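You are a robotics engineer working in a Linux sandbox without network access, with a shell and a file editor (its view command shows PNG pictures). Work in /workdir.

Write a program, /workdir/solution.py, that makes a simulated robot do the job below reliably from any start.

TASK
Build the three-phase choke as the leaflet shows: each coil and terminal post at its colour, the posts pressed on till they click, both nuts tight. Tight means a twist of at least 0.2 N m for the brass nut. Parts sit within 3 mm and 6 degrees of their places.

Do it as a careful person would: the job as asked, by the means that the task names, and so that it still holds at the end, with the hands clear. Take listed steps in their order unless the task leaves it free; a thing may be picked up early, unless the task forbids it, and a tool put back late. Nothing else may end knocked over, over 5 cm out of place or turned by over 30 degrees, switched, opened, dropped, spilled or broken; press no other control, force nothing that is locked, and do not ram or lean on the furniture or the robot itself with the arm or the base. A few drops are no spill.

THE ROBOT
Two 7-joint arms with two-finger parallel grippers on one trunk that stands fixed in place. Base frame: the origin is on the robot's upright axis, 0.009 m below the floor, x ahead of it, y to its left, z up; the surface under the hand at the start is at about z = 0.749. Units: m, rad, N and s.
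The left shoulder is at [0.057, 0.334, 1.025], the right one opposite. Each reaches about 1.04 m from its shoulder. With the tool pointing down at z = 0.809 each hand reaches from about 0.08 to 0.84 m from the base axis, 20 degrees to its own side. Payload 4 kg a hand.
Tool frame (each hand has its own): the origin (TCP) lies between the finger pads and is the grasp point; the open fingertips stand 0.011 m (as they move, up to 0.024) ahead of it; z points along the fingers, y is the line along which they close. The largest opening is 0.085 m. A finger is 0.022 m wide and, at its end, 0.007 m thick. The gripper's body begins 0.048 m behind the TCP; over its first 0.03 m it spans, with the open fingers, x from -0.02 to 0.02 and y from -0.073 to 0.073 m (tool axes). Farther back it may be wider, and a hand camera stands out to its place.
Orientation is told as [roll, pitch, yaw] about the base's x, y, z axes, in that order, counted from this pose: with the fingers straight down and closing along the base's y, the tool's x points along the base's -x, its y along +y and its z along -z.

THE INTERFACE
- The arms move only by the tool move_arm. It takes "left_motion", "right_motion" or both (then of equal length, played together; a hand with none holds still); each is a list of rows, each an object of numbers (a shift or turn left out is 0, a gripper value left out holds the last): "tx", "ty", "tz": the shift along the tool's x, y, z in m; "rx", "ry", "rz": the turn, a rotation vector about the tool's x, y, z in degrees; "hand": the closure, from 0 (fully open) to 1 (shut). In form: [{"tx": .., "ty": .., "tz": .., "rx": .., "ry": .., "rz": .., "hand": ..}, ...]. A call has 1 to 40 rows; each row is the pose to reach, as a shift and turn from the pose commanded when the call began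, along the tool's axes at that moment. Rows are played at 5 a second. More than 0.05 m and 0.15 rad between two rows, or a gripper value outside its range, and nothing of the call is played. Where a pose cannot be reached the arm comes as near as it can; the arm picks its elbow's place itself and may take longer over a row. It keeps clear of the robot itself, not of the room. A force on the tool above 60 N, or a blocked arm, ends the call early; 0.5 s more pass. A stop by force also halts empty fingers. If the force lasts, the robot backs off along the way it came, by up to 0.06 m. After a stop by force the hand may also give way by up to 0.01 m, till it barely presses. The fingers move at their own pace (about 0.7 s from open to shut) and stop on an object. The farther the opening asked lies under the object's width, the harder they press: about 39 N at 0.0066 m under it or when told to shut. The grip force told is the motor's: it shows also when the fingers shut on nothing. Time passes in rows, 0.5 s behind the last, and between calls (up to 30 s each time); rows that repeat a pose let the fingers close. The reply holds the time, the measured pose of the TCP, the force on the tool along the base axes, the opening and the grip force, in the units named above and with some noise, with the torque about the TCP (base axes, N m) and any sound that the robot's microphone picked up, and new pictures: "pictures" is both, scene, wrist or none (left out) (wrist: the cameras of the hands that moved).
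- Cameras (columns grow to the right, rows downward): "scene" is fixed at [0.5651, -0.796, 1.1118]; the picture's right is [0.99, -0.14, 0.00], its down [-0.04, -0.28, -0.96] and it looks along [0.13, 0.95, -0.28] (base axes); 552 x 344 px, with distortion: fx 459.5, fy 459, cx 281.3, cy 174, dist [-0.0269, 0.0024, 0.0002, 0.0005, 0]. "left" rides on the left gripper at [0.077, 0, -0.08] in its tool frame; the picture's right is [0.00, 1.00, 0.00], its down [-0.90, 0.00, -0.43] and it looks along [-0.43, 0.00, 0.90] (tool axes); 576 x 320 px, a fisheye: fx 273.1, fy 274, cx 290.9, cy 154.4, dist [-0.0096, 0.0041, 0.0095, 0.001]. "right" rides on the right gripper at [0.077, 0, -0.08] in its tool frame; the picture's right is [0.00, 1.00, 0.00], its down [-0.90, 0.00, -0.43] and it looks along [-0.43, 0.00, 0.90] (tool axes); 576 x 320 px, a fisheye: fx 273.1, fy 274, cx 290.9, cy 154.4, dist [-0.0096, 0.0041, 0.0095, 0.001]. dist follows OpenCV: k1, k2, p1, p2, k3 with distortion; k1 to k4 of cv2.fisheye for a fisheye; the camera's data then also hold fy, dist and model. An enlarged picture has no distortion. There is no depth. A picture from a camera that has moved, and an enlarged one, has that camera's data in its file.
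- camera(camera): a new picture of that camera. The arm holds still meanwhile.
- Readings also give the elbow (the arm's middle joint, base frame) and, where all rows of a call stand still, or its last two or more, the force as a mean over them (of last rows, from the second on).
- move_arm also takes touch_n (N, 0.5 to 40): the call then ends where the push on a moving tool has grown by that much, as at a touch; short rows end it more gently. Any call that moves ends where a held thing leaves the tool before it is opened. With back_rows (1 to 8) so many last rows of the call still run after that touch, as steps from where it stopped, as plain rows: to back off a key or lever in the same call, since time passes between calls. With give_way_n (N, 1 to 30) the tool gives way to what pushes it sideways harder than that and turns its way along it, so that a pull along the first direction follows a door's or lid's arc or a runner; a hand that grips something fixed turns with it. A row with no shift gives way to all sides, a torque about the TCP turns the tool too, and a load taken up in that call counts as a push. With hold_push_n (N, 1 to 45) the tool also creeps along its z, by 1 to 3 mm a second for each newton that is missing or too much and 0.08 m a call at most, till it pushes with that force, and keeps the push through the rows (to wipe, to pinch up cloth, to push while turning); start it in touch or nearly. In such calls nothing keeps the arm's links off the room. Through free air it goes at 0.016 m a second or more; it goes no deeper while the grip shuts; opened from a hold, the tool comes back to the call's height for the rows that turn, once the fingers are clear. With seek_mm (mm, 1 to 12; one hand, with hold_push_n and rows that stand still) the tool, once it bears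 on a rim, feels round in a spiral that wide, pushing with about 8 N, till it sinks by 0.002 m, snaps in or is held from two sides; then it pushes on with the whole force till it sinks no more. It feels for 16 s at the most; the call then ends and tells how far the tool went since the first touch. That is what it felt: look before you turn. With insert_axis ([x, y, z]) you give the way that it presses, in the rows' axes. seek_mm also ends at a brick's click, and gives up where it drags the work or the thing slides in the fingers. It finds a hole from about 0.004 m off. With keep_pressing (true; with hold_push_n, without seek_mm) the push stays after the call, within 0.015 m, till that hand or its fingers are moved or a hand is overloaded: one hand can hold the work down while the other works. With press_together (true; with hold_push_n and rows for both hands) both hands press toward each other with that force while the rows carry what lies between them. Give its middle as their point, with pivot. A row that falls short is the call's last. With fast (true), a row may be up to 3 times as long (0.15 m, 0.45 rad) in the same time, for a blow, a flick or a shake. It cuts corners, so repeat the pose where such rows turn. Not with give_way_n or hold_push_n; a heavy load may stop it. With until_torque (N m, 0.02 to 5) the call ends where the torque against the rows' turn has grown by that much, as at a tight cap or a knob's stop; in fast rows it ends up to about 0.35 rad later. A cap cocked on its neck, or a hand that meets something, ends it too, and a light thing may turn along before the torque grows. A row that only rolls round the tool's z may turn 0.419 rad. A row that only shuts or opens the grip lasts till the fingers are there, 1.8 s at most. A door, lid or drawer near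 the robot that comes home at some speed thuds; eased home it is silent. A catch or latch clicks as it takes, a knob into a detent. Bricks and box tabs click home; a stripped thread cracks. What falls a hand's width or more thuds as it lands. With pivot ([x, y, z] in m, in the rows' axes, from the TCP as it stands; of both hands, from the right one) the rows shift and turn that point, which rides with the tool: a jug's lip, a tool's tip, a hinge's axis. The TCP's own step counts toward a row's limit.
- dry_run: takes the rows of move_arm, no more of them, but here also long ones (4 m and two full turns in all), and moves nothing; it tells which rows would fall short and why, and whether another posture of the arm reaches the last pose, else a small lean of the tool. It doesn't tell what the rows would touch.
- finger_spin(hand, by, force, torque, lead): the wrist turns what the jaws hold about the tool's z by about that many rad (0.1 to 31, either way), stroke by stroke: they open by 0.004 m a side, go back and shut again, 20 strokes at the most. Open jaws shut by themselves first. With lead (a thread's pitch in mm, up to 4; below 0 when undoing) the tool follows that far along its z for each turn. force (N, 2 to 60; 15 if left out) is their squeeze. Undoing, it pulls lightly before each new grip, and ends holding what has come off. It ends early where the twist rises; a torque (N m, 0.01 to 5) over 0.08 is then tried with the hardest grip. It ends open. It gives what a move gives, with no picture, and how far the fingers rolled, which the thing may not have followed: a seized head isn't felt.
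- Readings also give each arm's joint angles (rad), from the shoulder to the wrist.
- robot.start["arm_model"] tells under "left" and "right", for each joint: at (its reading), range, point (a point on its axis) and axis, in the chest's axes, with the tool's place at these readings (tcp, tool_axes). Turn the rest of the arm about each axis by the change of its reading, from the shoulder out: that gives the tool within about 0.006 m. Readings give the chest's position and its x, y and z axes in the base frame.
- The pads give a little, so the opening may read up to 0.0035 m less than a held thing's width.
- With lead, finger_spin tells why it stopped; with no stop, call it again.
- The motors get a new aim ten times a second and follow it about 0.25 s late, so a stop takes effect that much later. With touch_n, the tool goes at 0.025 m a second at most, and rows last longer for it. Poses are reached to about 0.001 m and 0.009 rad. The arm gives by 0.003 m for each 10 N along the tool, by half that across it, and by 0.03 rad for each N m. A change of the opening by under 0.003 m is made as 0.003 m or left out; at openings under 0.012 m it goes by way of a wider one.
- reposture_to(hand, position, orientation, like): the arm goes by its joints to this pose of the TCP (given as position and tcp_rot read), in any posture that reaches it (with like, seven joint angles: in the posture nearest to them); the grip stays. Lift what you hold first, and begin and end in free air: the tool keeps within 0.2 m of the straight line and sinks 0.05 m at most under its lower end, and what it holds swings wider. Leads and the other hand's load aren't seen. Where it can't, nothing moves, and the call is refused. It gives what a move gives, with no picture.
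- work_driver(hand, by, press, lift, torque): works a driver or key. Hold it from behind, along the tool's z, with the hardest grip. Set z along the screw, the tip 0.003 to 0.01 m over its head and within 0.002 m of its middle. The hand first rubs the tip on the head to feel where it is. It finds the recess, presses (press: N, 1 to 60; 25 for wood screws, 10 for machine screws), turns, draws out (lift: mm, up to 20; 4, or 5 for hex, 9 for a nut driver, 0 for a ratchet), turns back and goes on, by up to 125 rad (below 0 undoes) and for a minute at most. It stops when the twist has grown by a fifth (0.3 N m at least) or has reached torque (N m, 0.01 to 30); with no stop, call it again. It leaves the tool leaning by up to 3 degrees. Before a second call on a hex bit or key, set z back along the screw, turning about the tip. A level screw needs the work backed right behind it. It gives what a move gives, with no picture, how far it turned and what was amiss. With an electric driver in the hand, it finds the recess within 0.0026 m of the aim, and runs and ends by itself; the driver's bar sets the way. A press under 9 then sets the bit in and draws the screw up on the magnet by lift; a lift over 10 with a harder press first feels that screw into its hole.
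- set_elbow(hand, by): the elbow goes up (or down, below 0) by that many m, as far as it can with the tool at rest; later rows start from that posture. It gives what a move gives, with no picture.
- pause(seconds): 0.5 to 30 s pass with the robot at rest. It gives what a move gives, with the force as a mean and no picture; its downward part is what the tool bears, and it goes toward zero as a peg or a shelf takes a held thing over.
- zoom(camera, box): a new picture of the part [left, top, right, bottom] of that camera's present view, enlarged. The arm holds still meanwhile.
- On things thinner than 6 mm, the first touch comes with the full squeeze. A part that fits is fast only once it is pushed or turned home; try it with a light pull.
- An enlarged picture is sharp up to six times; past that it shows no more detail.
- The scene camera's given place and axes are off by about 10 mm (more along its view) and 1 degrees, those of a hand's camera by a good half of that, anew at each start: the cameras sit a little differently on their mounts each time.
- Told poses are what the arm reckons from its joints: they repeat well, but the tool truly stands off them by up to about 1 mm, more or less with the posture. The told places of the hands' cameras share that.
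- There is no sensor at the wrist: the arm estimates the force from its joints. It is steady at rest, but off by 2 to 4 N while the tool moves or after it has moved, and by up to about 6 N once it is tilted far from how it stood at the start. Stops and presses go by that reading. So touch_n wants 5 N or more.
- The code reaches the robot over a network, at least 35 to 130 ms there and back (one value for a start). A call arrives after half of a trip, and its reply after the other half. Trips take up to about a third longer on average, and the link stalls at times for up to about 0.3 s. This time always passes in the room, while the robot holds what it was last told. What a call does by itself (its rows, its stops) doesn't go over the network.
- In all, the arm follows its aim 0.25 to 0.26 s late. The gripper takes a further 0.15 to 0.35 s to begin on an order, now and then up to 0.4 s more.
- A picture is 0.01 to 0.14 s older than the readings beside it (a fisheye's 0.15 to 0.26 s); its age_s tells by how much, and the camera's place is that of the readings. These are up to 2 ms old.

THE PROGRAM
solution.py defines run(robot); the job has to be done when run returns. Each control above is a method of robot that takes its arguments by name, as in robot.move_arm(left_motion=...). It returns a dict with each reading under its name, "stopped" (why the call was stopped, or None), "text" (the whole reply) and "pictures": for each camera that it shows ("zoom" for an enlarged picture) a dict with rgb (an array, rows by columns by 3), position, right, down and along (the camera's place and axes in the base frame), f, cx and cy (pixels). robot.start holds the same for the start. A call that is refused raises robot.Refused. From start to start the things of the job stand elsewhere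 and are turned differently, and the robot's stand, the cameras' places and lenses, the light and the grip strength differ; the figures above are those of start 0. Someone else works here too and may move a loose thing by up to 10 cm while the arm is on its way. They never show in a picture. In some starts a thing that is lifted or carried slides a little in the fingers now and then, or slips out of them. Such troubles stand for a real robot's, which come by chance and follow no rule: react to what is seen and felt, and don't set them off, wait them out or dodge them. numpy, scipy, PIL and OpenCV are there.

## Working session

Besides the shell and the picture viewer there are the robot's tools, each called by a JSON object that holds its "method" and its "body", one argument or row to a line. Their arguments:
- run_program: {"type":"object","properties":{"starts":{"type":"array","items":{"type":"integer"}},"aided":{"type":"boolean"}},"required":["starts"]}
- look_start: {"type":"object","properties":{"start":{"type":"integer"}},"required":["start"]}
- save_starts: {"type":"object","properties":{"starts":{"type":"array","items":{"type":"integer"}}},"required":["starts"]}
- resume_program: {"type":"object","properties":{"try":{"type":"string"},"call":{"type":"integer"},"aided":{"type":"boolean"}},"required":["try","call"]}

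Start 0 reads:
clock: 0.0
left_position: [0.4636, 0.2834, 1.0516]
left_tcp_rot: [-0.003, -0.002, 0.0]
left_force: [0.0, 0.0, 0.0]
left_torque: [0.0, 0.0, 0.0]
left_grip_width: 0.0853
left_grasp_force: 0.0
left_joint angles: [-0.604, 0.41, -1.044, 1.541, 0.356, 1.395, 2.676]
left_elbow: [0.189, 0.4289, 1.413]
right_position: [0.4403, -0.1335, 1.0554]
right_tcp_rot: [0.0, -0.002, -0.002]
right_force: [0.0, 0.0, 0.0]
right_torque: [0.0, 0.0, 0.0]
right_grip_width: 0.0853
right_grasp_force: 0.0
right_joint angles: [-0.012, 0.368, -0.705, 1.466, 0.241, 1.393, 2.438]
right_elbow: [0.2079, -0.339, 1.4189]
chest position: [0.0001, -0.0001, 1.0248]
chest axes: [[1.0, -0.0004, 0.0], [0.0004, 1.0, 0.0], [0.0, 0.0, 1.0]]
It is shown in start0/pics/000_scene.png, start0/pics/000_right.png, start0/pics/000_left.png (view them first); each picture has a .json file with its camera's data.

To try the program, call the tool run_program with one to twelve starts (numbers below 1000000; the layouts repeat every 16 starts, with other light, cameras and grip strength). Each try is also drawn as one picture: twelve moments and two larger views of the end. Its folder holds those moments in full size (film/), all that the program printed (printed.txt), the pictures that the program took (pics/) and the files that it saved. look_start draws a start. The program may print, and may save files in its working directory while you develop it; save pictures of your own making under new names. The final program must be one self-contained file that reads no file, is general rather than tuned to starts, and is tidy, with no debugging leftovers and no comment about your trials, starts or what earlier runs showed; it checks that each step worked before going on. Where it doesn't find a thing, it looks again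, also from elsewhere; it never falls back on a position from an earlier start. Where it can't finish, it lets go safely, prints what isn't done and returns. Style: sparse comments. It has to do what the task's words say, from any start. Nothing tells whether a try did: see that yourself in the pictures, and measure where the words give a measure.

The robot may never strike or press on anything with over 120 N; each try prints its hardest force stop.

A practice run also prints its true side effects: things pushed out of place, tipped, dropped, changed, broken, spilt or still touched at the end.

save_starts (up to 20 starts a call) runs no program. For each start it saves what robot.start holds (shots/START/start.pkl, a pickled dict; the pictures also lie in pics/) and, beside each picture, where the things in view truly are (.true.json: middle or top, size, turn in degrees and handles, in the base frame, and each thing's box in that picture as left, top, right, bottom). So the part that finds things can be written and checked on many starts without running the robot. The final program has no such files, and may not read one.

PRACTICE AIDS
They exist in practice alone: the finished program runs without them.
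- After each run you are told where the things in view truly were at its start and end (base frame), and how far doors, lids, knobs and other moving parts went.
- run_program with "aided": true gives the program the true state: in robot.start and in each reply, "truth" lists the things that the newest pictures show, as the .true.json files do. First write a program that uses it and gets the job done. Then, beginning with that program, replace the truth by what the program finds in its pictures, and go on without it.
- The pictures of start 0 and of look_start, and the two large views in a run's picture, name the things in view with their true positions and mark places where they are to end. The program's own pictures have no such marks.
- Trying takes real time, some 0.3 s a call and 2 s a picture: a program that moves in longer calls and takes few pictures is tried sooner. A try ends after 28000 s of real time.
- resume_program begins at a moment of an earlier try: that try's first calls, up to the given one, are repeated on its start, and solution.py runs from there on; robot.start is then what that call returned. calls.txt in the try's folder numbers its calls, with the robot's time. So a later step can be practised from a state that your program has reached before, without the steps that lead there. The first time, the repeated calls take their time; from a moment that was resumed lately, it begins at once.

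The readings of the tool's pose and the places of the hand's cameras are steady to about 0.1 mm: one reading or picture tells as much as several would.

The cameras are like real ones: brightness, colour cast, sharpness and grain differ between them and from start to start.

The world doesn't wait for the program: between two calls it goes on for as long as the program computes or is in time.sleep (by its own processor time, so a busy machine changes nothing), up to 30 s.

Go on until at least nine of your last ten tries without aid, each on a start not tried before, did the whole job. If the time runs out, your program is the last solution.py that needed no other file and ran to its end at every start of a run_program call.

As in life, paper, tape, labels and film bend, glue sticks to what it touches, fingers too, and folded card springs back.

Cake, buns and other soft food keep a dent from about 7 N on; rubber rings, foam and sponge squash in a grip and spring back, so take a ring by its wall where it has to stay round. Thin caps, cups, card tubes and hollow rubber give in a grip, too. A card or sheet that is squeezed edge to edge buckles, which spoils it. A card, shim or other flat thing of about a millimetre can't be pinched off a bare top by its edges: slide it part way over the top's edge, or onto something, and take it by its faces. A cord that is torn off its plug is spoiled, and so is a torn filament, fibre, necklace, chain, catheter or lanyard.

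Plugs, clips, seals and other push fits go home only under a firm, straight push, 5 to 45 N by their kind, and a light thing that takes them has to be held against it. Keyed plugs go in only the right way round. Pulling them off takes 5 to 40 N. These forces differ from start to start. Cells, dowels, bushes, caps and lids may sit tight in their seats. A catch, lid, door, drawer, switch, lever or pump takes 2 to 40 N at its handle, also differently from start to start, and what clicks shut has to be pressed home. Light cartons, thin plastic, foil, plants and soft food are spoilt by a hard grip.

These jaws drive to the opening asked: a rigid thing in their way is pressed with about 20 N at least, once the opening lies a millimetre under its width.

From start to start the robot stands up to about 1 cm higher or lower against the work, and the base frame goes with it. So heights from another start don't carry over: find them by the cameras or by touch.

```bash
cd /workdir && ls -laR . | head -50 && cat start0/pics/*.json && nproc && python3 -c "import cv2, scipy, numpy; print(cv2.__version__, scipy.__version__, numpy.__version__)"
```

```text
.:
total 16
drwxr-xr-x  4 agent agent 4096 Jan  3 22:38 .
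drwxr-xr-x 22 root  root  4096 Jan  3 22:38 ..
drwxr-xr-x  2 agent agent 4096 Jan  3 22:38 pics
drwxr-xr-x  3 agent agent 4096 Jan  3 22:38 start0

./pics:
total 8
drwxr-xr-x 2 agent agent 4096 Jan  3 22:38 .
drwxr-xr-x 4 agent agent 4096 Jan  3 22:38 ..

./start0:
total 12
drwxr-xr-x 3 agent agent 4096 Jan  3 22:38 .
drwxr-xr-x 4 agent agent 4096 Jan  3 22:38 ..
drwxr-xr-x 2 agent agent 4096 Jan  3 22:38 pics

./start0/pics:
total 848
drwxr-xr-x 2 agent agent   4096 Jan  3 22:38 .
drwxr-xr-x 3 agent agent   4096 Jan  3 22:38 ..
-rw-r--r-- 1 agent agent    271 Jan  1  1970 000_left.json
-rw-r--r-- 1 agent agent 285918 Jan  1  1970 000_left.png
-rw-r--r-- 1 agent agent    269 Jan  1  1970 000_right.json
-rw-r--r-- 1 agent agent 271394 Jan  1  1970 000_right.png
-rw-r--r-- 1 agent agent    276 Jan  1  1970 000_scene.json
-rw-r--r-- 1 agent agent 284890 Jan  1  1970 000_scene.png
{"position": [0.3876, 0.2838, 1.1308], "right": [0.0011, 1.0, -0.0017], "down": [0.9017, -0.0003, 0.4323], "along": [0.4323, -0.002, -0.9017], "f": 273.1, "cx": 290.9, "cy": 154.4, "fy": 274.0, "dist": [-0.0096, 0.0041, 0.0095, 0.001], "model": "fisheye", "age_s": 0.224}{"position": [0.3639, -0.1332, 1.1358], "right": [0.0019, 1.0, 0.0012], "down": [0.902, -0.0023, 0.4317], "along": [0.4317, 0.0004, -0.902], "f": 273.1, "cx": 290.9, "cy": 154.4, "fy": 274.0, "dist": [-0.0096, 0.0041, 0.0095, 0.001], "model": "fisheye", "age_s": 0.258}{"position": [0.5651, -0.796, 1.1118], "right": [0.9901, -0.1403, 0.0], "down": [-0.0392, -0.2769, -0.9601], "along": [0.1347, 0.9506, -0.2796], "f": 459.5, "cx": 281.3, "cy": 174.0, "fy": 459.0, "dist": [-0.0269, 0.0024, 0.0002, 0.0005, 0], "model": "radial", "age_s": 0.091}2
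4.12.0 1.16.1 2.3.5
```

View /workdir/start0/pics/000_scene.png

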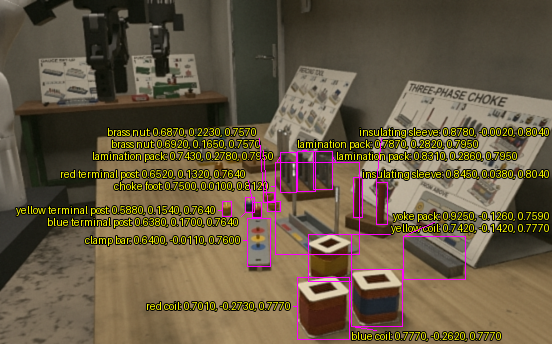

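View /workdir/start0/pics/000_right.png

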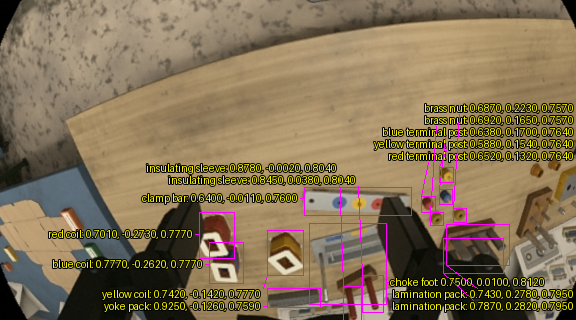

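View /workdir/start0/pics/000_left.png

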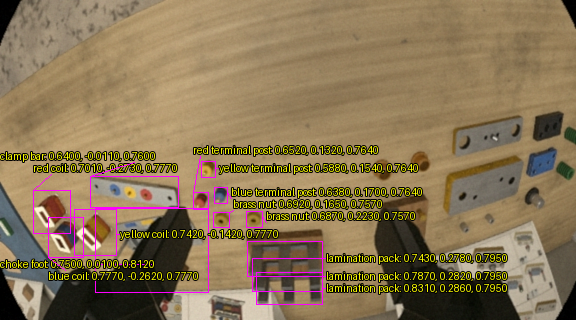

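{"method": "save_starts", "body": {
  "starts": [0,1,2,3,4,5,6,7,8,9,10,11,12,13,14,15]
}}

```text
shots/0: start.pkl, pics/000_scene.true.json, pics/000_right.true.json, pics/000_left.true.json
shots/1: start.pkl, pics/000_scene.true.json, pics/000_right.true.json, pics/000_left.true.json
shots/2: start.pkl, pics/000_scene.true.json, pics/000_right.true.json, pics/000_left.true.json
shots/3: start.pkl, pics/000_scene.true.json, pics/000_right.true.json, pics/000_left.true.json
shots/4: start.pkl, pics/000_scene.true.json, pics/000_right.true.json, pics/000_left.true.json
shots/5: start.pkl, pics/000_scene.true.json, pics/000_right.true.json, pics/000_left.true.json
shots/6: start.pkl, pics/000_scene.true.json, pics/000_right.true.json, pics/000_left.true.json
shots/7: start.pkl, pics/000_scene.true.json, pics/000_right.true.json, pics/000_left.true.json
shots/8: start.pkl, pics/000_scene.true.json, pics/000_right.true.json, pics/000_left.true.json
shots/9: start.pkl, pics/000_scene.true.json, pics/000_right.true.json, pics/000_left.true.json
shots/10: start.pkl, pics/000_scene.true.json, pics/000_right.true.json, pics/000_left.true.json
shots/11: start.pkl, pics/000_scene.true.json, pics/000_right.true.json, pics/000_left.true.json
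shots/12: start.pkl, pics/000_scene.true.json, pics/000_right.true.json, pics/000_left.true.json
shots/13: start.pkl, pics/000_scene.true.json, pics/000_right.true.json, pics/000_left.true.json
shots/14: start.pkl, pics/000_scene.true.json, pics/000_right.true.json, pics/000_left.true.json
shots/15: start.pkl, pics/000_scene.true.json, pics/000_right.true.json, pics/000_left.true.json
```

```bash
cd /workdir && ls shots/0 shots/0/pics && cat shots/0/pics/000_scene.true.json && python3 -c "
import pickle
d=pickle.load(open('shots/0/start.pkl','rb'))
for k,v in d.items():
    if k=='pictures':
        for c,p in v.items(): print(c,{a:(b if a!='rgb' else b.shape) for a,b in p.items()})
    else: print(k,':',v)
"
```

```text
shots/0:
pics
start.pkl

shots/0/pics:
000_left.json
000_left.png
000_left.true.json
000_right.json
000_right.png
000_right.true.json
000_scene.json
000_scene.png
000_scene.true.json
{"time_s": 0.0, "things": [{"name": "choke foot", "centre": [0.75, 0.01, 0.812], "size": [0.196, 0.084, 0.126], "yaw": -74.0, "tilt": 0, "foot_top_z": [0.749, 0.875], "box": [275, 162, 359, 254]}, {"name": "lamination pack", "centre": [0.743, 0.278, 0.795], "size": [0.12, 0.01, 0.08], "yaw": -85.0, "tilt": 0, "foot_top_z": [0.755, 0.835], "box": [280, 152, 296, 192]}, {"name": "lamination pack", "centre": [0.787, 0.282, 0.795], "size": [0.12, 0.01, 0.08], "yaw": -85.0, "tilt": 0, "foot_top_z": [0.755, 0.835], "box": [297, 151, 315, 191]}, {"name": "lamination pack", "centre": [0.831, 0.286, 0.795], "size": [0.12, 0.01, 0.08], "yaw": -85.0, "tilt": 0, "foot_top_z": [0.755, 0.835], "box": [313, 151, 332, 189]}, {"name": "red coil", "centre": [0.701, -0.273, 0.777], "size": [0.046, 0.056, 0.056], "yaw": -78.0, "tilt": 0, "foot_top_z": [0.749, 0.805], "box": [297, 277, 349, 339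]}, {"name": "yellow coil", "centre": [0.742, -0.142, 0.777], "size": [0.046, 0.056, 0.056], "yaw": -57.0, "tilt": 0, "foot_top_z": [0.749, 0.805], "box": [308, 234, 351, 281]}, {"name": "blue coil", "centre": [0.777, -0.262, 0.777], "size": [0.046, 0.056, 0.056], "yaw": -89.0, "tilt": 0, "foot_top_z": [0.749, 0.805], "box": [351, 269, 402, 326]}, {"name": "yoke pack", "centre": [0.925, -0.126, 0.759], "size": [0.12, 0.03, 0.02], "yaw": -78.0, "tilt": 0, "foot_top_z": [0.749, 0.769], "box": [403, 236, 465, 279]}, {"name": "clamp bar", "centre": [0.64, -0.011, 0.76], "size": [0.196, 0.038, 0.021], "yaw": -95.0, "tilt": 0, "foot_top_z": [0.749, 0.77], "box": [247, 218, 270, 266]}, {"name": "insulating sleeve", "centre": [0.845, 0.038, 0.804], "size": [0.015, 0.015, 0.098], "yaw": -51.0, "tilt": 0, "foot_top_z": [0.755, 0.853], "box": [353, 177, 362, 217]}, {"name": "insulating sleeve", "centre": [0.878, -0.002, 0.804], "size": [0.015, 0.015, 0.098], "yaw": -51.0, "tilt": 0, "foot_top_z": [0.755, 0.853], "box": [376, 182, 387, 224]}, {"name": "red terminal post", "centre": [0.652, 0.132, 0.764], "size": [0.02, 0.02, 0.03], "yaw": -82.0, "tilt": 0, "foot_top_z": [0.749, 0.779], "box": [252, 202, 261, 217]}, {"name": "yellow terminal post", "centre": [0.588, 0.154, 0.764], "size": [0.02, 0.02, 0.03], "yaw": -83.0, "tilt": 0, "foot_top_z": [0.749, 0.779], "box": [222, 201, 231, 216]}, {"name": "blue terminal post", "centre": [0.638, 0.17, 0.764], "size": [0.02, 0.02, 0.03], "yaw": -96.0, "tilt": 0, "foot_top_z": [0.749, 0.779], "box": [245, 197, 254, 212]}, {"name": "brass nut", "centre": [0.692, 0.165, 0.757], "size": [0.026, 0.026, 0.016], "yaw": -80.0, "tilt": 0, "foot_top_z": [0.749, 0.765], "box": [267, 201, 280, 211]}, {"name": "brass nut", "centre": [0.687, 0.223, 0.757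], "size": [0.026, 0.026, 0.016], "yaw": -47.0, "tilt": 0, "foot_top_z": [0.749, 0.765], "box": [263, 192, 274, 202]}]}stopped : None
text : clock: 0.0
left_position: [0.4636, 0.2834, 1.0516]
left_tcp_rot: [-0.003, -0.002, 0.0]
left_force: [0.0, 0.0, 0.0]
left_torque: [0.0, 0.0, 0.0]
left_grip_width: 0.0853
left_grasp_force: 0.0
left_joint angles: [-0.604, 0.41, -1.044, 1.541, 0.356, 1.395, 2.676]
left_elbow: [0.189, 0.4289, 1.413]
right_position: [0.4403, -0.1335, 1.0554]
right_tcp_rot: [0.0, -0.002, -0.002]
right_force: [0.0, 0.0, 0.0]
right_torque: [0.0, 0.0, 0.0]
right_grip_width: 0.0853
right_grasp_force: 0.0
right_joint angles: [-0.012, 0.368, -0.705, 1.466, 0.241, 1.393, 2.438]
right_elbow: [0.2079, -0.339, 1.4189]
chest position: [0.0001, -0.0001, 1.0248]
chest axes: [[1.0, -0.0004, 0.0], [0.0004, 1.0, 0.0], [0.0, 0.0, 1.0]]
clock : 0.0
left_position : [0.4636, 0.2834, 1.0516]
left_tcp_rot : [-0.003, -0.002, 0.0]
left_force : [0.0, 0.0, 0.0]
left_torque : [0.0, 0.0, 0.0]
left_grip_width : 0.0853
left_grasp_force : 0.0
left_joint angles : [-0.604, 0.41, -1.044, 1.541, 0.356, 1.395, 2.676]
left_elbow : [0.189, 0.4289, 1.413]
right_position : [0.4403, -0.1335, 1.0554]
right_tcp_rot : [0.0, -0.002, -0.002]
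right_force : [0.0, 0.0, 0.0]
right_torque : [0.0, 0.0, 0.0]
right_grip_width : 0.0853
right_grasp_force : 0.0
right_joint angles : [-0.012, 0.368, -0.705, 1.466, 0.241, 1.393, 2.438]
right_elbow : [0.2079, -0.339, 1.4189]
chest position : [0.0001, -0.0001, 1.0248]
chest axes : [[1.0, -0.0004, 0.0], [0.0004, 1.0, 0.0], [0.0, 0.0, 1.0]]
scene {'position': array([ 0.5651, -0.796 ,  1.1118]), 'right': array([ 0.9901, -0.1403,  0.    ]), 'down': array([-0.0392, -0.2769, -0.9601]), 'along': array([ 0.1347,  0.9506, -0.2796]), 'f': 459.5, 'cx': 281.3, 'cy': 174.0, 'fy': 459.0, 'dist': array([-0.0269,  0.0024,  0.0002,  0.0005,  0.    ]), 'model': 'radial', 'age_s': 0.091, 'rgb': (344, 552, 3)}
right {'position': array([ 0.3639, -0.1332,  1.1358]), 'right': array([0.0019, 1.    , 0.0012]), 'down': array([ 0.902 , -0.0023,  0.4317]), 'along': array([ 4.317e-01,  4.000e-04, -9.020e-01]), 'f': 273.1, 'cx': 290.9, 'cy': 154.4, 'fy': 274.0, 'dist': array([-0.0096,  0.0041,  0.0095,  0.001 ]), 'model': 'fisheye', 'age_s': 0.258, 'rgb': (320, 576, 3)}
left {'position': array([0.3876, 0.2838, 1.1308]), 'right': array([ 0.0011,  1.    , -0.0017]), 'down': array([ 9.017e-01, -3.000e-04,  4.323e-01]), 'along': array([ 0.4323, -0.002 , -0.9017]), 'f': 273.1, 'cx': 290.9, 'cy': 154.4, 'fy': 274.0, 'dist': array([-0.0096,  0.0041,  0.0095,  0.001 ]), 'model': 'fisheye', 'age_s': 0.224, 'rgb': (320, 576, 3)}
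arm_model : {'left': {'at': [-0.60458, 0.40945, -1.04458, 1.5406, 0.35535, 1.39469, 2.67611], 'range': [[-3.05433, 3.05433], [-2.19911, 2.19911], [-3.05433, 3.05433], [0.03491, 2.53073], [-3.05433, 3.05433], [-2.04204, 2.04204], [-3.05433, 3.05433]], 'point': [[0.06, 0.33, -0.1284], [0.0569, 0.3344, 0.0], [0.1222, 0.3873, 0.193], [0.1888, 0.4294, 0.3882], [0.3699, 0.3317, 0.3545], [0.4631, 0.2846, 0.3362], [0.4633, 0.284, 0.1688]], 'axis': [[0.0, 0.0, -1.0], [-0.5684, 0.8227, 0.0], [0.3276, 0.2263, 0.9173], [0.3671, 0.8641, -0.3443], [0.8801, -0.4425, -0.1721], [0.4489, 0.8936, -0.0016], [0.002, -0.0028, -1.0]], 'slides': [False, False, False, False, False, False, False], 'tcp': [0.4636, 0.2836, 0.0267], 'tool_axes': [[-1.0, 0.0, -0.002], [0.0, 1.0, -0.0028], [0.002, -0.0028, -1.0]]}, 'right': {'at': [-0.01134, 0.36861, -0.70511, 1.4666, 0.24016, 1.39277, 2.43805], 'range': [[-3.05433, 3.05433], [-2.19911, 2.19911], [-3.05433, 3.05433], [0.03491, 2.53073], [-3.05433, 3.05433], [-2.04204, 2.04204], [-3.05433, 3.05433]], 'point': [[0.06, -0.33, -0.1284], [0.0599, -0.3354, 0.0], [0.1357, -0.3426, 0.1962], [0.2077, -0.3386, 0.394], [0.3605, -0.2011, 0.3588], [0.4399, -0.1336, 0.3401], [0.44, -0.1334, 0.1727]], 'axis': [[0.0, 0.0, 1.0], [0.0114, 0.9999, 0.0], [-0.3604, 0.0041, -0.9328], [-0.5959, 0.7684, 0.2336], [-0.7513, -0.6361, 0.176], [-0.6463, 0.7631, -0.0006], [-0.0012, -0.0002, 1.0]], 'slides': [False, False, False, False, False, False, False], 'tcp': [0.4402, -0.1334, 0.0306], 'tool_axes': [[-1.0, 0.0009, -0.0012], [0.0009, 1.0, 0.0002], [0.0012, 0.0002, -1.0]]}}
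```

```bash
cd /workdir && python3 -c "
import json,glob
for s in range(16):
    seen={}
    for c in ['scene','right','left']:
        for t in json.load(open(f'shots/{s}/pics/000_{c}.true.json'))['things']:
            seen[(t['name'],tuple(t['centre']))]=t
    print('START',s,len(seen), json.load(open(f'shots/{s}/pics/000_scene.json'))['position'])
    for t in seen.values(): print('   ',t['name'],t['centre'],t['size'],t['yaw'],t['tilt'],t['foot_top_z'], [k for k in t if k not in ('name','centre','size','yaw','tilt','foot_top_z','box')] or '')
" | head -110
python3 -c "
import pickle,numpy as np,cv2
ims=[pickle.load(open(f'/workdir/shots/{s}/start.pkl','rb'))['pictures']['scene']['rgb'] for s in range(16)]
print([i.shape for i in ims])
for k in range(2):
    g=np.vstack([np.hstack(ims[k*8+r*3:k*8+r*3+3]+[np.zeros_like(ims[0])]*(3-len(ims[k*8+r*3:k*8+r*3+3]))) for r in range(3)])
    cv2.imwrite(f'/workdir/pics/scenes{k}.png',g[:,:,::-1])
"
```

```text
START 0 16 [0.5651, -0.796, 1.1118]
    choke foot [0.75, 0.01, 0.812] [0.196, 0.084, 0.126] -74.0 0 [0.749, 0.875] 
    lamination pack [0.743, 0.278, 0.795] [0.12, 0.01, 0.08] -85.0 0 [0.755, 0.835] 
    lamination pack [0.787, 0.282, 0.795] [0.12, 0.01, 0.08] -85.0 0 [0.755, 0.835] 
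    lamination pack [0.831, 0.286, 0.795] [0.12, 0.01, 0.08] -85.0 0 [0.755, 0.835] 
    red coil [0.701, -0.273, 0.777] [0.046, 0.056, 0.056] -78.0 0 [0.749, 0.805] 
    yellow coil [0.742, -0.142, 0.777] [0.046, 0.056, 0.056] -57.0 0 [0.749, 0.805] 
    blue coil [0.777, -0.262, 0.777] [0.046, 0.056, 0.056] -89.0 0 [0.749, 0.805] 
    yoke pack [0.925, -0.126, 0.759] [0.12, 0.03, 0.02] -78.0 0 [0.749, 0.769] 
    clamp bar [0.64, -0.011, 0.76] [0.196, 0.038, 0.021] -95.0 0 [0.749, 0.77] 
    insulating sleeve [0.845, 0.038, 0.804] [0.015, 0.015, 0.098] -51.0 0 [0.755, 0.853] 
    insulating sleeve [0.878, -0.002, 0.804] [0.015, 0.015, 0.098] -51.0 0 [0.755, 0.853] 
    red terminal post [0.652, 0.132, 0.764] [0.02, 0.02, 0.03] -82.0 0 [0.749, 0.779] 
    yellow terminal post [0.588, 0.154, 0.764] [0.02, 0.02, 0.03] -83.0 0 [0.749, 0.779] 
    blue terminal post [0.638, 0.17, 0.764] [0.02, 0.02, 0.03] -96.0 0 [0.749, 0.779] 
    brass nut [0.692, 0.165, 0.757] [0.026, 0.026, 0.016] -80.0 0 [0.749, 0.765] 
    brass nut [0.687, 0.223, 0.757] [0.026, 0.026, 0.016] -47.0 0 [0.749, 0.765] 
START 1 16 [0.3543, 0.7131, 1.2102]
    choke foot [0.687, -0.032, 0.799] [0.196, 0.084, 0.126] -88.0 0 [0.736, 0.862] 
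    lamination pack [0.672, 0.216, 0.782] [0.12, 0.01, 0.08] -78.0 0 [0.742, 0.822] 
    lamination pack [0.715, 0.225, 0.782] [0.12, 0.01, 0.08] -78.0 0 [0.742, 0.822] 
    lamination pack [0.758, 0.235, 0.782] [0.12, 0.01, 0.08] -78.0 0 [0.742, 0.822] 
    red coil [0.567, -0.276, 0.764] [0.046, 0.056, 0.056] -99.0 0 [0.736, 0.792] 
    yellow coil [0.611, -0.189, 0.764] [0.046, 0.056, 0.056] -95.0 0 [0.736, 0.792] 
    blue coil [0.709, -0.268, 0.764] [0.046, 0.056, 0.056] -92.0 0 [0.736, 0.792] 
    yoke pack [0.789, -0.231, 0.746] [0.12, 0.03, 0.02] -82.0 0 [0.736, 0.756] 
    clamp bar [0.582, -0.009, 0.747] [0.196, 0.038, 0.021] -72.0 0 [0.736, 0.757] 
    insulating sleeve [0.802, 0.067, 0.791] [0.015, 0.015, 0.098] -85.0 0 [0.742, 0.84] 
    insulating sleeve [0.807, 0.015, 0.791] [0.015, 0.015, 0.098] -85.0 0 [0.742, 0.84] 
    red terminal post [0.479, 0.103, 0.751] [0.02, 0.02, 0.03] -53.0 0 [0.736, 0.766] 
    yellow terminal post [0.595, 0.192, 0.751] [0.02, 0.02, 0.03] -68.0 0 [0.736, 0.766] 
    blue terminal post [0.419, 0.106, 0.751] [0.02, 0.02, 0.03] -101.0 0 [0.736, 0.766] 
    brass nut [0.601, 0.133, 0.744] [0.026, 0.026, 0.016] -84.0 0 [0.736, 0.752] 
    brass nut [0.493, 0.189, 0.744] [0.026, 0.026, 0.016] -111.0 0 [0.736, 0.752] 
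START 2 16 [0.0632, 0.6204, 1.1889]
    choke foot [0.591, -0.009, 0.804] [0.196, 0.084, 0.126] -90.0 0 [0.741, 0.867] 
    lamination pack [0.679, 0.197, 0.787] [0.12, 0.01, 0.08] -91.0 0 [0.747, 0.827] 
    lamination pack [0.723, 0.197, 0.787] [0.12, 0.01, 0.08] -91.0 0 [0.747, 0.827] 
    lamination pack [0.767, 0.196, 0.787] [0.12, 0.01, 0.08] -91.0 0 [0.747, 0.827] 
    red coil [0.419, -0.152, 0.769] [0.046, 0.056, 0.056] -99.0 0 [0.741, 0.797] 
    yellow coil [0.547, -0.165, 0.769] [0.046, 0.056, 0.056] -65.0 0 [0.741, 0.797] 
    blue coil [0.641, -0.191, 0.769] [0.046, 0.056, 0.056] -78.0 0 [0.741, 0.797] 
    yoke pack [0.724, -0.208, 0.751] [0.12, 0.03, 0.02] -101.0 0 [0.741, 0.761] 
    clamp bar [0.487, 0.008, 0.752] [0.196, 0.038, 0.021] -90.0 0 [0.741, 0.762] 
    insulating sleeve [0.685, 0.023, 0.796] [0.015, 0.015, 0.098] -65.0 0 [0.747, 0.845] 
    insulating sleeve [0.707, -0.024, 0.796] [0.015, 0.015, 0.098] -65.0 0 [0.747, 0.845] 
    red terminal post [0.62, 0.125, 0.756] [0.02, 0.02, 0.03] -98.0 0 [0.741, 0.771] 
    yellow terminal post [0.528, 0.199, 0.756] [0.02, 0.02, 0.03] -92.0 0 [0.741, 0.771] 
    blue terminal post [0.428, 0.204, 0.756] [0.02, 0.02, 0.03] -58.0 0 [0.741, 0.771] 
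    brass nut [0.608, 0.173, 0.749] [0.026, 0.026, 0.016] -60.0 0 [0.741, 0.757] 
    brass nut [0.479, 0.152, 0.749] [0.026, 0.026, 0.016] -123.0 0 [0.741, 0.757] 
START 3 16 [0.2085, -0.7391, 1.1457]
    choke foot [0.649, -0.009, 0.798] [0.196, 0.084, 0.126] -80.0 0 [0.735, 0.861] 
    lamination pack [0.677, 0.228, 0.781] [0.12, 0.01, 0.08] -90.0 0 [0.741, 0.821] 
    lamination pack [0.721, 0.228, 0.781] [0.12, 0.01, 0.08] -90.0 0 [0.741, 0.821] 
    lamination pack [0.765, 0.228, 0.781] [0.12, 0.01, 0.08] -90.0 0 [0.741, 0.821] 
    red coil [0.453, -0.183, 0.763] [0.046, 0.056, 0.056] -68.0 0 [0.735, 0.791] 
    yellow coil [0.449, -0.102, 0.763] [0.046, 0.056, 0.056] -84.0 0 [0.735, 0.791] 
    blue coil [0.582, -0.188, 0.763] [0.046, 0.056, 0.056] -93.0 0 [0.735, 0.791] 
    yoke pack [0.767, -0.253, 0.745] [0.12, 0.03, 0.02] -92.0 0 [0.735, 0.755] 
    clamp bar [0.548, -0.047, 0.746] [0.196, 0.038, 0.021] -83.0 0 [0.735, 0.756] 
    insulating sleeve [0.761, 0.01, 0.79] [0.015, 0.015, 0.098] -95.0 0 [0.741, 0.839] 
    insulating sleeve [0.756, -0.042, 0.79] [0.015, 0.015, 0.098] -95.0 0 [0.741, 0.839] 
    red terminal post [0.463, 0.039, 0.75] [0.02, 0.02, 0.03] -96.0 0 [0.735, 0.765] 
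    yellow terminal post [0.561, 0.097, 0.75] [0.02, 0.02, 0.03] -79.0 0 [0.735, 0.765] 
    blue terminal post [0.481, 0.116, 0.75] [0.02, 0.02, 0.03] -108.0 0 [0.735, 0.765] 
    brass nut [0.621, 0.124, 0.743] [0.026, 0.026, 0.016] -82.0 0 [0.735, 0.751] 
    brass nut [0.584, 0.195, 0.743] [0.026, 0.026, 0.016] -92.0 0 [0.735, 0.751] 
START 4 16 [0.4851, 0.8018, 1.1089]
    choke foot [0.602, 0.0, 0.801] [0.196, 0.084, 0.126] -97.0 0 [0.738, 0.864] 
    lamination pack [0.667, 0.195, 0.784] [0.12, 0.01, 0.08] -97.0 0 [0.744, 0.824] 
    lamination pack [0.711, 0.19, 0.784] [0.12, 0.01, 0.08] -97.0 0 [0.744, 0.824] 
    lamination pack [0.755, 0.184, 0.784] [0.12, 0.01, 0.08] -97.0 0 [0.744, 0.824] 
    red coil [0.417, -0.178, 0.766] [0.046, 0.056, 0.056] -57.0 0 [0.738, 0.794] 
    yellow coil [0.538, -0.192, 0.766] [0.046, 0.056, 0.056] -94.0 0 [0.738, 0.794] 
    blue coil [0.622, -0.207, 0.766] [0.046, 0.056, 0.056] -96.0 0 [0.738, 0.794] 
    yoke pack [0.724, -0.193, 0.748] [0.12, 0.03, 0.02] -97.0 0 [0.738, 0.758] 
    clamp bar [0.501, -0.006, 0.748] [0.196, 0.038, 0.021] -92.0 0 [0.738, 0.759] 
    insulating sleeve [0.753, 0.044, 0.793] [0.015, 0.015, 0.098] -103.0 0 [0.744, 0.842] 
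    insulating sleeve [0.741, -0.007, 0.793] [0.015, 0.015, 0.098] -103.0 0 [0.744, 0.842] 
    red terminal post [0.451, 0.066, 0.753] [0.02, 0.02, 0.03] -86.0 0 [0.738, 0.768] 
    yellow terminal post [0.508, 0.154, 0.753] [0.02, 0.02, 0.03] -66.0 0 [0.738, 0.768] 
    blue terminal post [0.463, 0.17, 0.753] [0.02, 0.02, 0.03] -103.0 0 [0.738, 0.768] 
    brass nut [0.591, 0.161, 0.746] [0.026, 0.026, 0.016] -105.0 0 [0.738, 0.754] 
    brass nut [0.59, 0.244, 0.746] [0.026, 0.026, 0.016] -127.0 0 [0.738, 0.754] 
START 5 16 [0.0109, -1.0664, 1.2025]
    choke foot [0.626, -0.058, 0.797] [0.196, 0.084, 0.126] -108.0 0 [0.734, 0.86] 
    lamination pack [0.687, 0.167, 0.78] [0.12, 0.01, 0.08] -107.0 0 [0.74, 0.82] 
    lamination pack [0.729, 0.154, 0.78] [0.12, 0.01, 0.08] -107.0 0 [0.74, 0.82] 
    lamination pack [0.771, 0.141, 0.78] [0.12, 0.01, 0.08] -107.0 0 [0.74, 0.82] 
    red coil [0.512, -0.319, 0.762] [0.046, 0.056, 0.056] -98.0 0 [0.734, 0.79] 
    yellow coil [0.47, -0.196, 0.762] [0.046, 0.056, 0.056] -71.0 0 [0.734, 0.79] 
    blue coil [0.555, -0.223, 0.762] [0.046, 0.056, 0.056] -64.0 0 [0.734, 0.79] 
    yoke pack [0.701, -0.313, 0.744] [0.12, 0.03, 0.02] -86.0 0 [0.734, 0.754] 
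    clamp bar [0.52, -0.052, 0.745] [0.196, 0.038, 0.021] -99.0 0 [0.734, 0.755] 
    insulating sleeve [0.737, -0.032, 0.789] [0.015, 0.015, 0.098] -103.0 0 [0.74, 0.838] 
    insulating sleeve [0.726, -0.083, 0.789] [0.015, 0.015, 0.098] -103.0 0 [0.74, 0.838] 
    red terminal post [0.499, 0.084, 0.749] [0.02, 0.02, 0.03] -118.0 0 [0.734, 0.764] 
    yellow terminal post [0.564, 0.137, 0.749] [0.02, 0.02, 0.03] -122.0 0 [0.734, 0.764] 
    blue terminal post [0.404, 0.076, 0.749] [0.02, 0.02, 0.03] -121.0 0 [0.734, 0.764] 
    brass nut [0.622, 0.135, 0.742] [0.026, 0.026, 0.016] -97.0 0 [0.734, 0.75] 
    brass nut [0.603, 0.2, 0.742] [0.026, 0.026, 0.016] -105.0 0 [0.734, 0.75] 
START 6 16 [0.2594, 0.788, 1.0562]
    choke foot [0.615, 0.066, 0.806] [0.196, 0.084, 0.126] -91.0 0 [0.743, 0.869] 
    lamination pack [0.639, 0.272, 0.789] [0.12, 0.01, 0.08] -92.0 0 [0.749, 0.829] 
    lamination pack [0.683, 0.27, 0.789] [0.12, 0.01, 0.08] -92.0 0 [0.749, 0.829] 
    lamination pack [0.727, 0.269, 0.789] [0.12, 0.01, 0.08] -92.0 0 [0.749, 0.829] 
    red coil [0.485, -0.207, 0.771] [0.046, 0.056, 0.056] -90.0 0 [0.743, 0.799] 
    yellow coil [0.405, -0.055, 0.771] [0.046, 0.056, 0.056] -88.0 0 [0.743, 0.799] 
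    blue coil [0.612, -0.113, 0.771] [0.046, 0.056, 0.056] -91.0 0 [0.743, 0.799] 
[(344, 552, 3), (344, 552, 3), (344, 552, 3), (344, 552, 3), (344, 552, 3), (344, 552, 3), (344, 552, 3), (344, 552, 3), (344, 552, 3), (344, 552, 3), (344, 552, 3), (344, 552, 3), (344, 552, 3), (344, 552, 3), (344, 552, 3), (344, 552, 3)]Exception ignored on flushing sys.stdout:
BrokenPipeError: [Errno 32] Broken pipe
```

View /workdir/pics/scenes0.png

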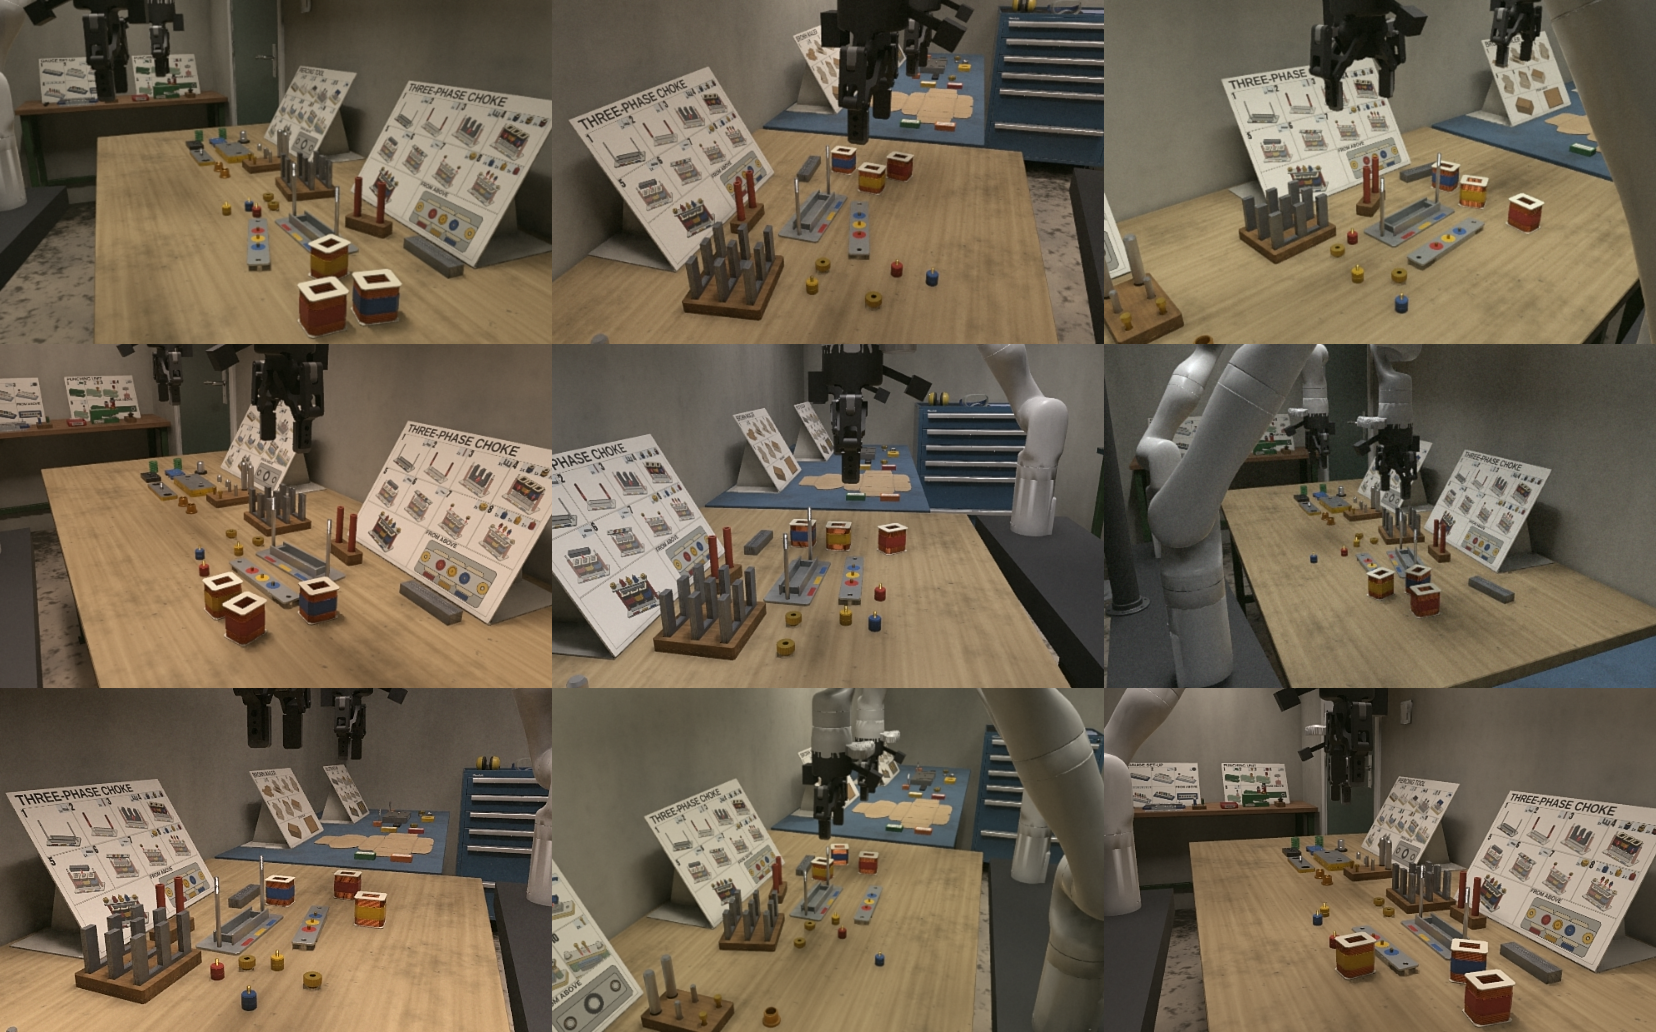

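```bash
cd /workdir && python3 -c "
import json,glob,pickle
for s in range(16):
    seen={}
    for c in ['scene','right','left']:
        for t in json.load(open(f'shots/{s}/pics/000_{c}.true.json'))['things']:
            seen[(t['name'],tuple(t['centre']))]=t
    d=pickle.load(open(f'shots/{s}/start.pkl','rb'))
    print('S',s,len(seen),'z',list(seen.values())[0]['foot_top_z'][0],'L',d['left_position'],d['left_tcp_rot'][2],'R',d['right_position'],d['right_tcp_rot'][2], d['pictures']['left']['f'],d['pictures']['left']['model'])
    print('   ',' '.join('%s(%d,%d,%d)'%(''.join(w[0] for w in t['name'].split()),t['centre'][0]*1000,t['centre'][1]*1000,t['yaw']) for t in seen.values() if 'post' not in t['name'] and 'nut' not in t['name']))
"
cat > solution.py <<'EOF'
import numpy as np, cv2, pickle
from scipy.spatial.transform import Rotation as Rot
R0=np.diag([-1.,1,-1])
def run(robot):
    st=robot.start
    cur={h:(np.array(st[h+'_position']),Rot.from_euler('xyz',st[h+'_tcp_rot']).as_matrix()@R0) for h in('left','right')}
    def go(h,p,rpy,**kw):
        p0,Ra=cur[h]; Rb=Rot.from_euler('xyz',rpy).as_matrix()@R0
        d=Ra.T@(np.array(p)-p0); rv=Rot.from_matrix(Ra.T@Rb).as_rotvec()
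        n=int(max(np.linalg.norm(d)/.04,np.linalg.norm(rv)/.13))+1
        rows=[dict(zip(('tx','ty','tz','rx','ry','rz'),map(float,np.r_[d*k/n,np.degrees(rv)*k/n]))) for k in range(1,n+1)]
        r=robot.move_arm(**{h+'_motion':rows},**kw)
        cur[h]=(np.array(p),Rb); print(r['text']); return r
    def save(n,p):
        cv2.imwrite(n+'.png',p['rgb'][:,:,::-1]); print(n,{k:(v if k!='rgb' else v.shape) for k,v in p.items()})
    go('right',[0.72,0.0,1.08],[0,-1.2,0])
    r=robot.camera(camera='right'); save('leaf',r['pictures']['right']); print(r['text'])
    for i,b in enumerate([[130,0,450,320],[130,20,290,180],[270,20,430,180],[130,140,290,300],[270,140,430,300]]):
        r=robot.zoom(camera='right',box=b); save('leafz%d'%i,r['pictures']['zoom']); print(r['text'])
    go('right',[0.68,0.0,0.98],[0,-0.45,0])
    r=robot.camera(camera='right'); save('top',r['pictures']['right'])
    for i,b in enumerate([[0,0,576,320],[190,60,390,260],[240,110,340,210]]):
        r=robot.zoom(camera='right',box=b); save('topz%d'%i,r['pictures']['zoom'])
EOF
```

```text
S 0 16 z 0.749 L [0.4636, 0.2834, 1.0516] 0.0 R [0.4403, -0.1335, 1.0554] -0.002 273.1 fisheye
    cf(750,10,-74) lp(743,278,-85) lp(787,282,-85) lp(831,286,-85) rc(701,-273,-78) yc(742,-142,-57) bc(777,-262,-89) yp(925,-126,-78) cb(640,-11,-95) is(845,38,-51) is(878,-2,-51)
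S 1 16 z 0.736 L [0.4878, 0.2401, 1.0501] -0.002 R [0.5174, -0.166, 1.0337] -0.002 273.1 fisheye
    cf(687,-32,-88) lp(672,216,-78) lp(715,225,-78) lp(758,235,-78) rc(567,-276,-99) yc(611,-189,-95) bc(709,-268,-92) yp(789,-231,-82) cb(582,-9,-72) is(802,67,-85) is(807,15,-85)
S 2 16 z 0.741 L [0.5023, 0.2075, 1.0549] 0.0 R [0.5056, -0.2008, 1.0559] 0.0 273.1 fisheye
    cf(591,-9,-90) lp(679,197,-91) lp(723,197,-91) lp(767,196,-91) rc(419,-152,-99) yc(547,-165,-65) bc(641,-191,-78) yp(724,-208,-101) cb(487,8,-90) is(685,23,-65) is(707,-24,-65)
S 3 16 z 0.735 L [0.4774, 0.2611, 1.054] 0.0 R [0.4953, -0.2238, 1.0428] 0.0 273.1 fisheye
    cf(649,-9,-80) lp(677,228,-90) lp(721,228,-90) lp(765,228,-90) rc(453,-183,-68) yc(449,-102,-84) bc(582,-188,-93) yp(767,-253,-92) cb(548,-47,-83) is(761,10,-95) is(756,-42,-95)
S 4 16 z 0.738 L [0.4991, 0.2152, 1.0001] 0.0 R [0.5298, -0.1202, 0.9826] 0.002 273.1 fisheye
    cf(602,0,-97) lp(667,195,-97) lp(711,190,-97) lp(755,184,-97) rc(417,-178,-57) yc(538,-192,-94) bc(622,-207,-96) yp(724,-193,-97) cb(501,-6,-92) is(753,44,-103) is(741,-7,-103)
S 5 16 z 0.734 L [0.4885, 0.2393, 0.9835] -0.001 R [0.5072, -0.1941, 0.9818] 0.0 273.1 fisheye
    cf(626,-58,-108) lp(687,167,-107) lp(729,154,-107) lp(771,141,-107) rc(512,-319,-98) yc(470,-196,-71) bc(555,-223,-64) yp(701,-313,-86) cb(520,-52,-99) is(737,-32,-103) is(726,-83,-103)
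S 6 16 z 0.743 L [0.4388, 0.3204, 1.0759] -0.002 R [0.4539, -0.0739, 1.0602] 0.0 273.1 fisheye
    cf(615,66,-91) lp(639,272,-92) lp(683,270,-92) lp(727,269,-92) rc(485,-207,-90) yc(405,-55,-88) bc(612,-113,-91) yp(694,-109,-88) cb(500,9,-82) is(724,156,-92) is(723,104,-92)
S 7 16 z 0.742 L [0.5047, 0.2022, 1.0244] 0.0 R [0.5154, -0.1723, 1.002] 0.0 273.1 fisheye
    cf(606,-2,-91) lp(654,185,-77) lp(697,195,-77) lp(739,205,-77) rc(522,-235,-84) yc(640,-149,-97) bc(625,-277,-72) yp(713,-205,-85) cb(471,-17,-89) is(713,21,-77) is(725,-30,-77)
S 8 16 z 0.732 L [0.5512, 0.2989, 0.9757] 0.0 R [0.444, -0.1196, 1.0466] -0.007 273.1 fisheye
    cf(666,-7,-88) lp(678,205,-91) lp(721,205,-91) lp(765,204,-91) rc(598,-275,-94) yc(468,-90,-80) bc(630,-170,-123) yp(750,-170,-88) cb(536,-31,-84) is(762,79,-87) is(765,27,-87)
S 9 16 z 0.738 L [0.5096, 0.3649, 1.0145] 0.0 R [0.4408, -0.1305, 1.0507] 0.0 273.1 fisheye
    cf(630,16,-102) lp(674,234,-94) lp(718,231,-94) lp(762,228,-94) rc(549,-248,-97) yc(500,-136,-115) bc(607,-163,-84) yp(705,-236,-91) cb(516,13,-90) is(743,34,-89) is(744,-18,-89)
S 10 16 z 0.731 L [0.524, 0.2555, 0.9796] 0.002 R [0.5245, -0.1417, 1.0083] 0.0 273.1 fisheye
    cf(652,34,-94) lp(667,275,-71) lp(709,289,-71) lp(751,303,-71) rc(490,-108,-93) yc(594,-143,-105) bc(661,-246,-52) yp(796,-119,-56) cb(552,14,-82) is(768,77,-104) is(755,27,-104)
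S 11 16 z 0.731 L [0.5018, 0.2096, 1.0315] 0.0 R [0.4285, -0.1664, 1.0618] 0.0 273.1 fisheye
    cf(639,0,-89) lp(651,257,-94) lp(695,255,-94) lp(739,252,-94) rc(462,-226,-110) yc(525,-142,-66) bc(644,-169,-81) yp(722,-227,-88) cb(522,13,-67) is(732,4,-78) is(742,-47,-78)
S 12 16 z 0.749 L [0.5086, 0.3657, 1.0259] 0.0 R [0.4447, -0.1168, 1.0655] 0.0 273.1 fisheye
    cf(620,32,-87) lp(663,222,-84) lp(707,226,-84) lp(750,231,-84) rc(480,-194,-87) yc(572,-135,-71) bc(663,-205,-84) yp(744,-189,-98) cb(499,13,-99) is(712,92,-66) is(733,45,-66)
S 13 16 z 0.739 L [0.5205, 0.2639, 1.0016] 0.0 R [0.5185, -0.1626, 1.0389] 0.0 273.1 fisheye
    cf(687,82,-79) lp(680,326,-96) lp(724,322,-96) lp(768,318,-96) rc(541,-139,-90) yc(543,-58,-63) bc(769,-203,-78) yp(853,-124,-90) cb(607,23,-75) is(807,134,-105) is(794,84,-105)
S 14 16 z 0.73 L [0.5491, 0.3586, 1.0368] 0.0 R [0.5221, -0.1486, 1.0316] -0.004 273.1 fisheye
    cf(614,88,-84) lp(643,325,-95) lp(687,321,-95) lp(730,317,-95) rc(423,-54,-80) yc(596,-114,-79) bc(571,-201,-81) yp(772,-140,-81) cb(512,52,-87) is(740,48,-101) is(730,-3,-101)
S 15 16 z 0.749 L [0.4712, 0.2711, 1.0514] 0.0 R [0.5018, -0.2084, 0.9995] 0.0 273.1 fisheye
    cf(629,-19,-93) lp(650,175,-84) lp(694,179,-84) lp(738,184,-84) rc(426,-242,-97) yc(560,-171,-120) bc(651,-244,-128) yp(736,-165,-84) cb(466,-75,-110) is(735,-9,-85) is(739,-61,-85)
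```

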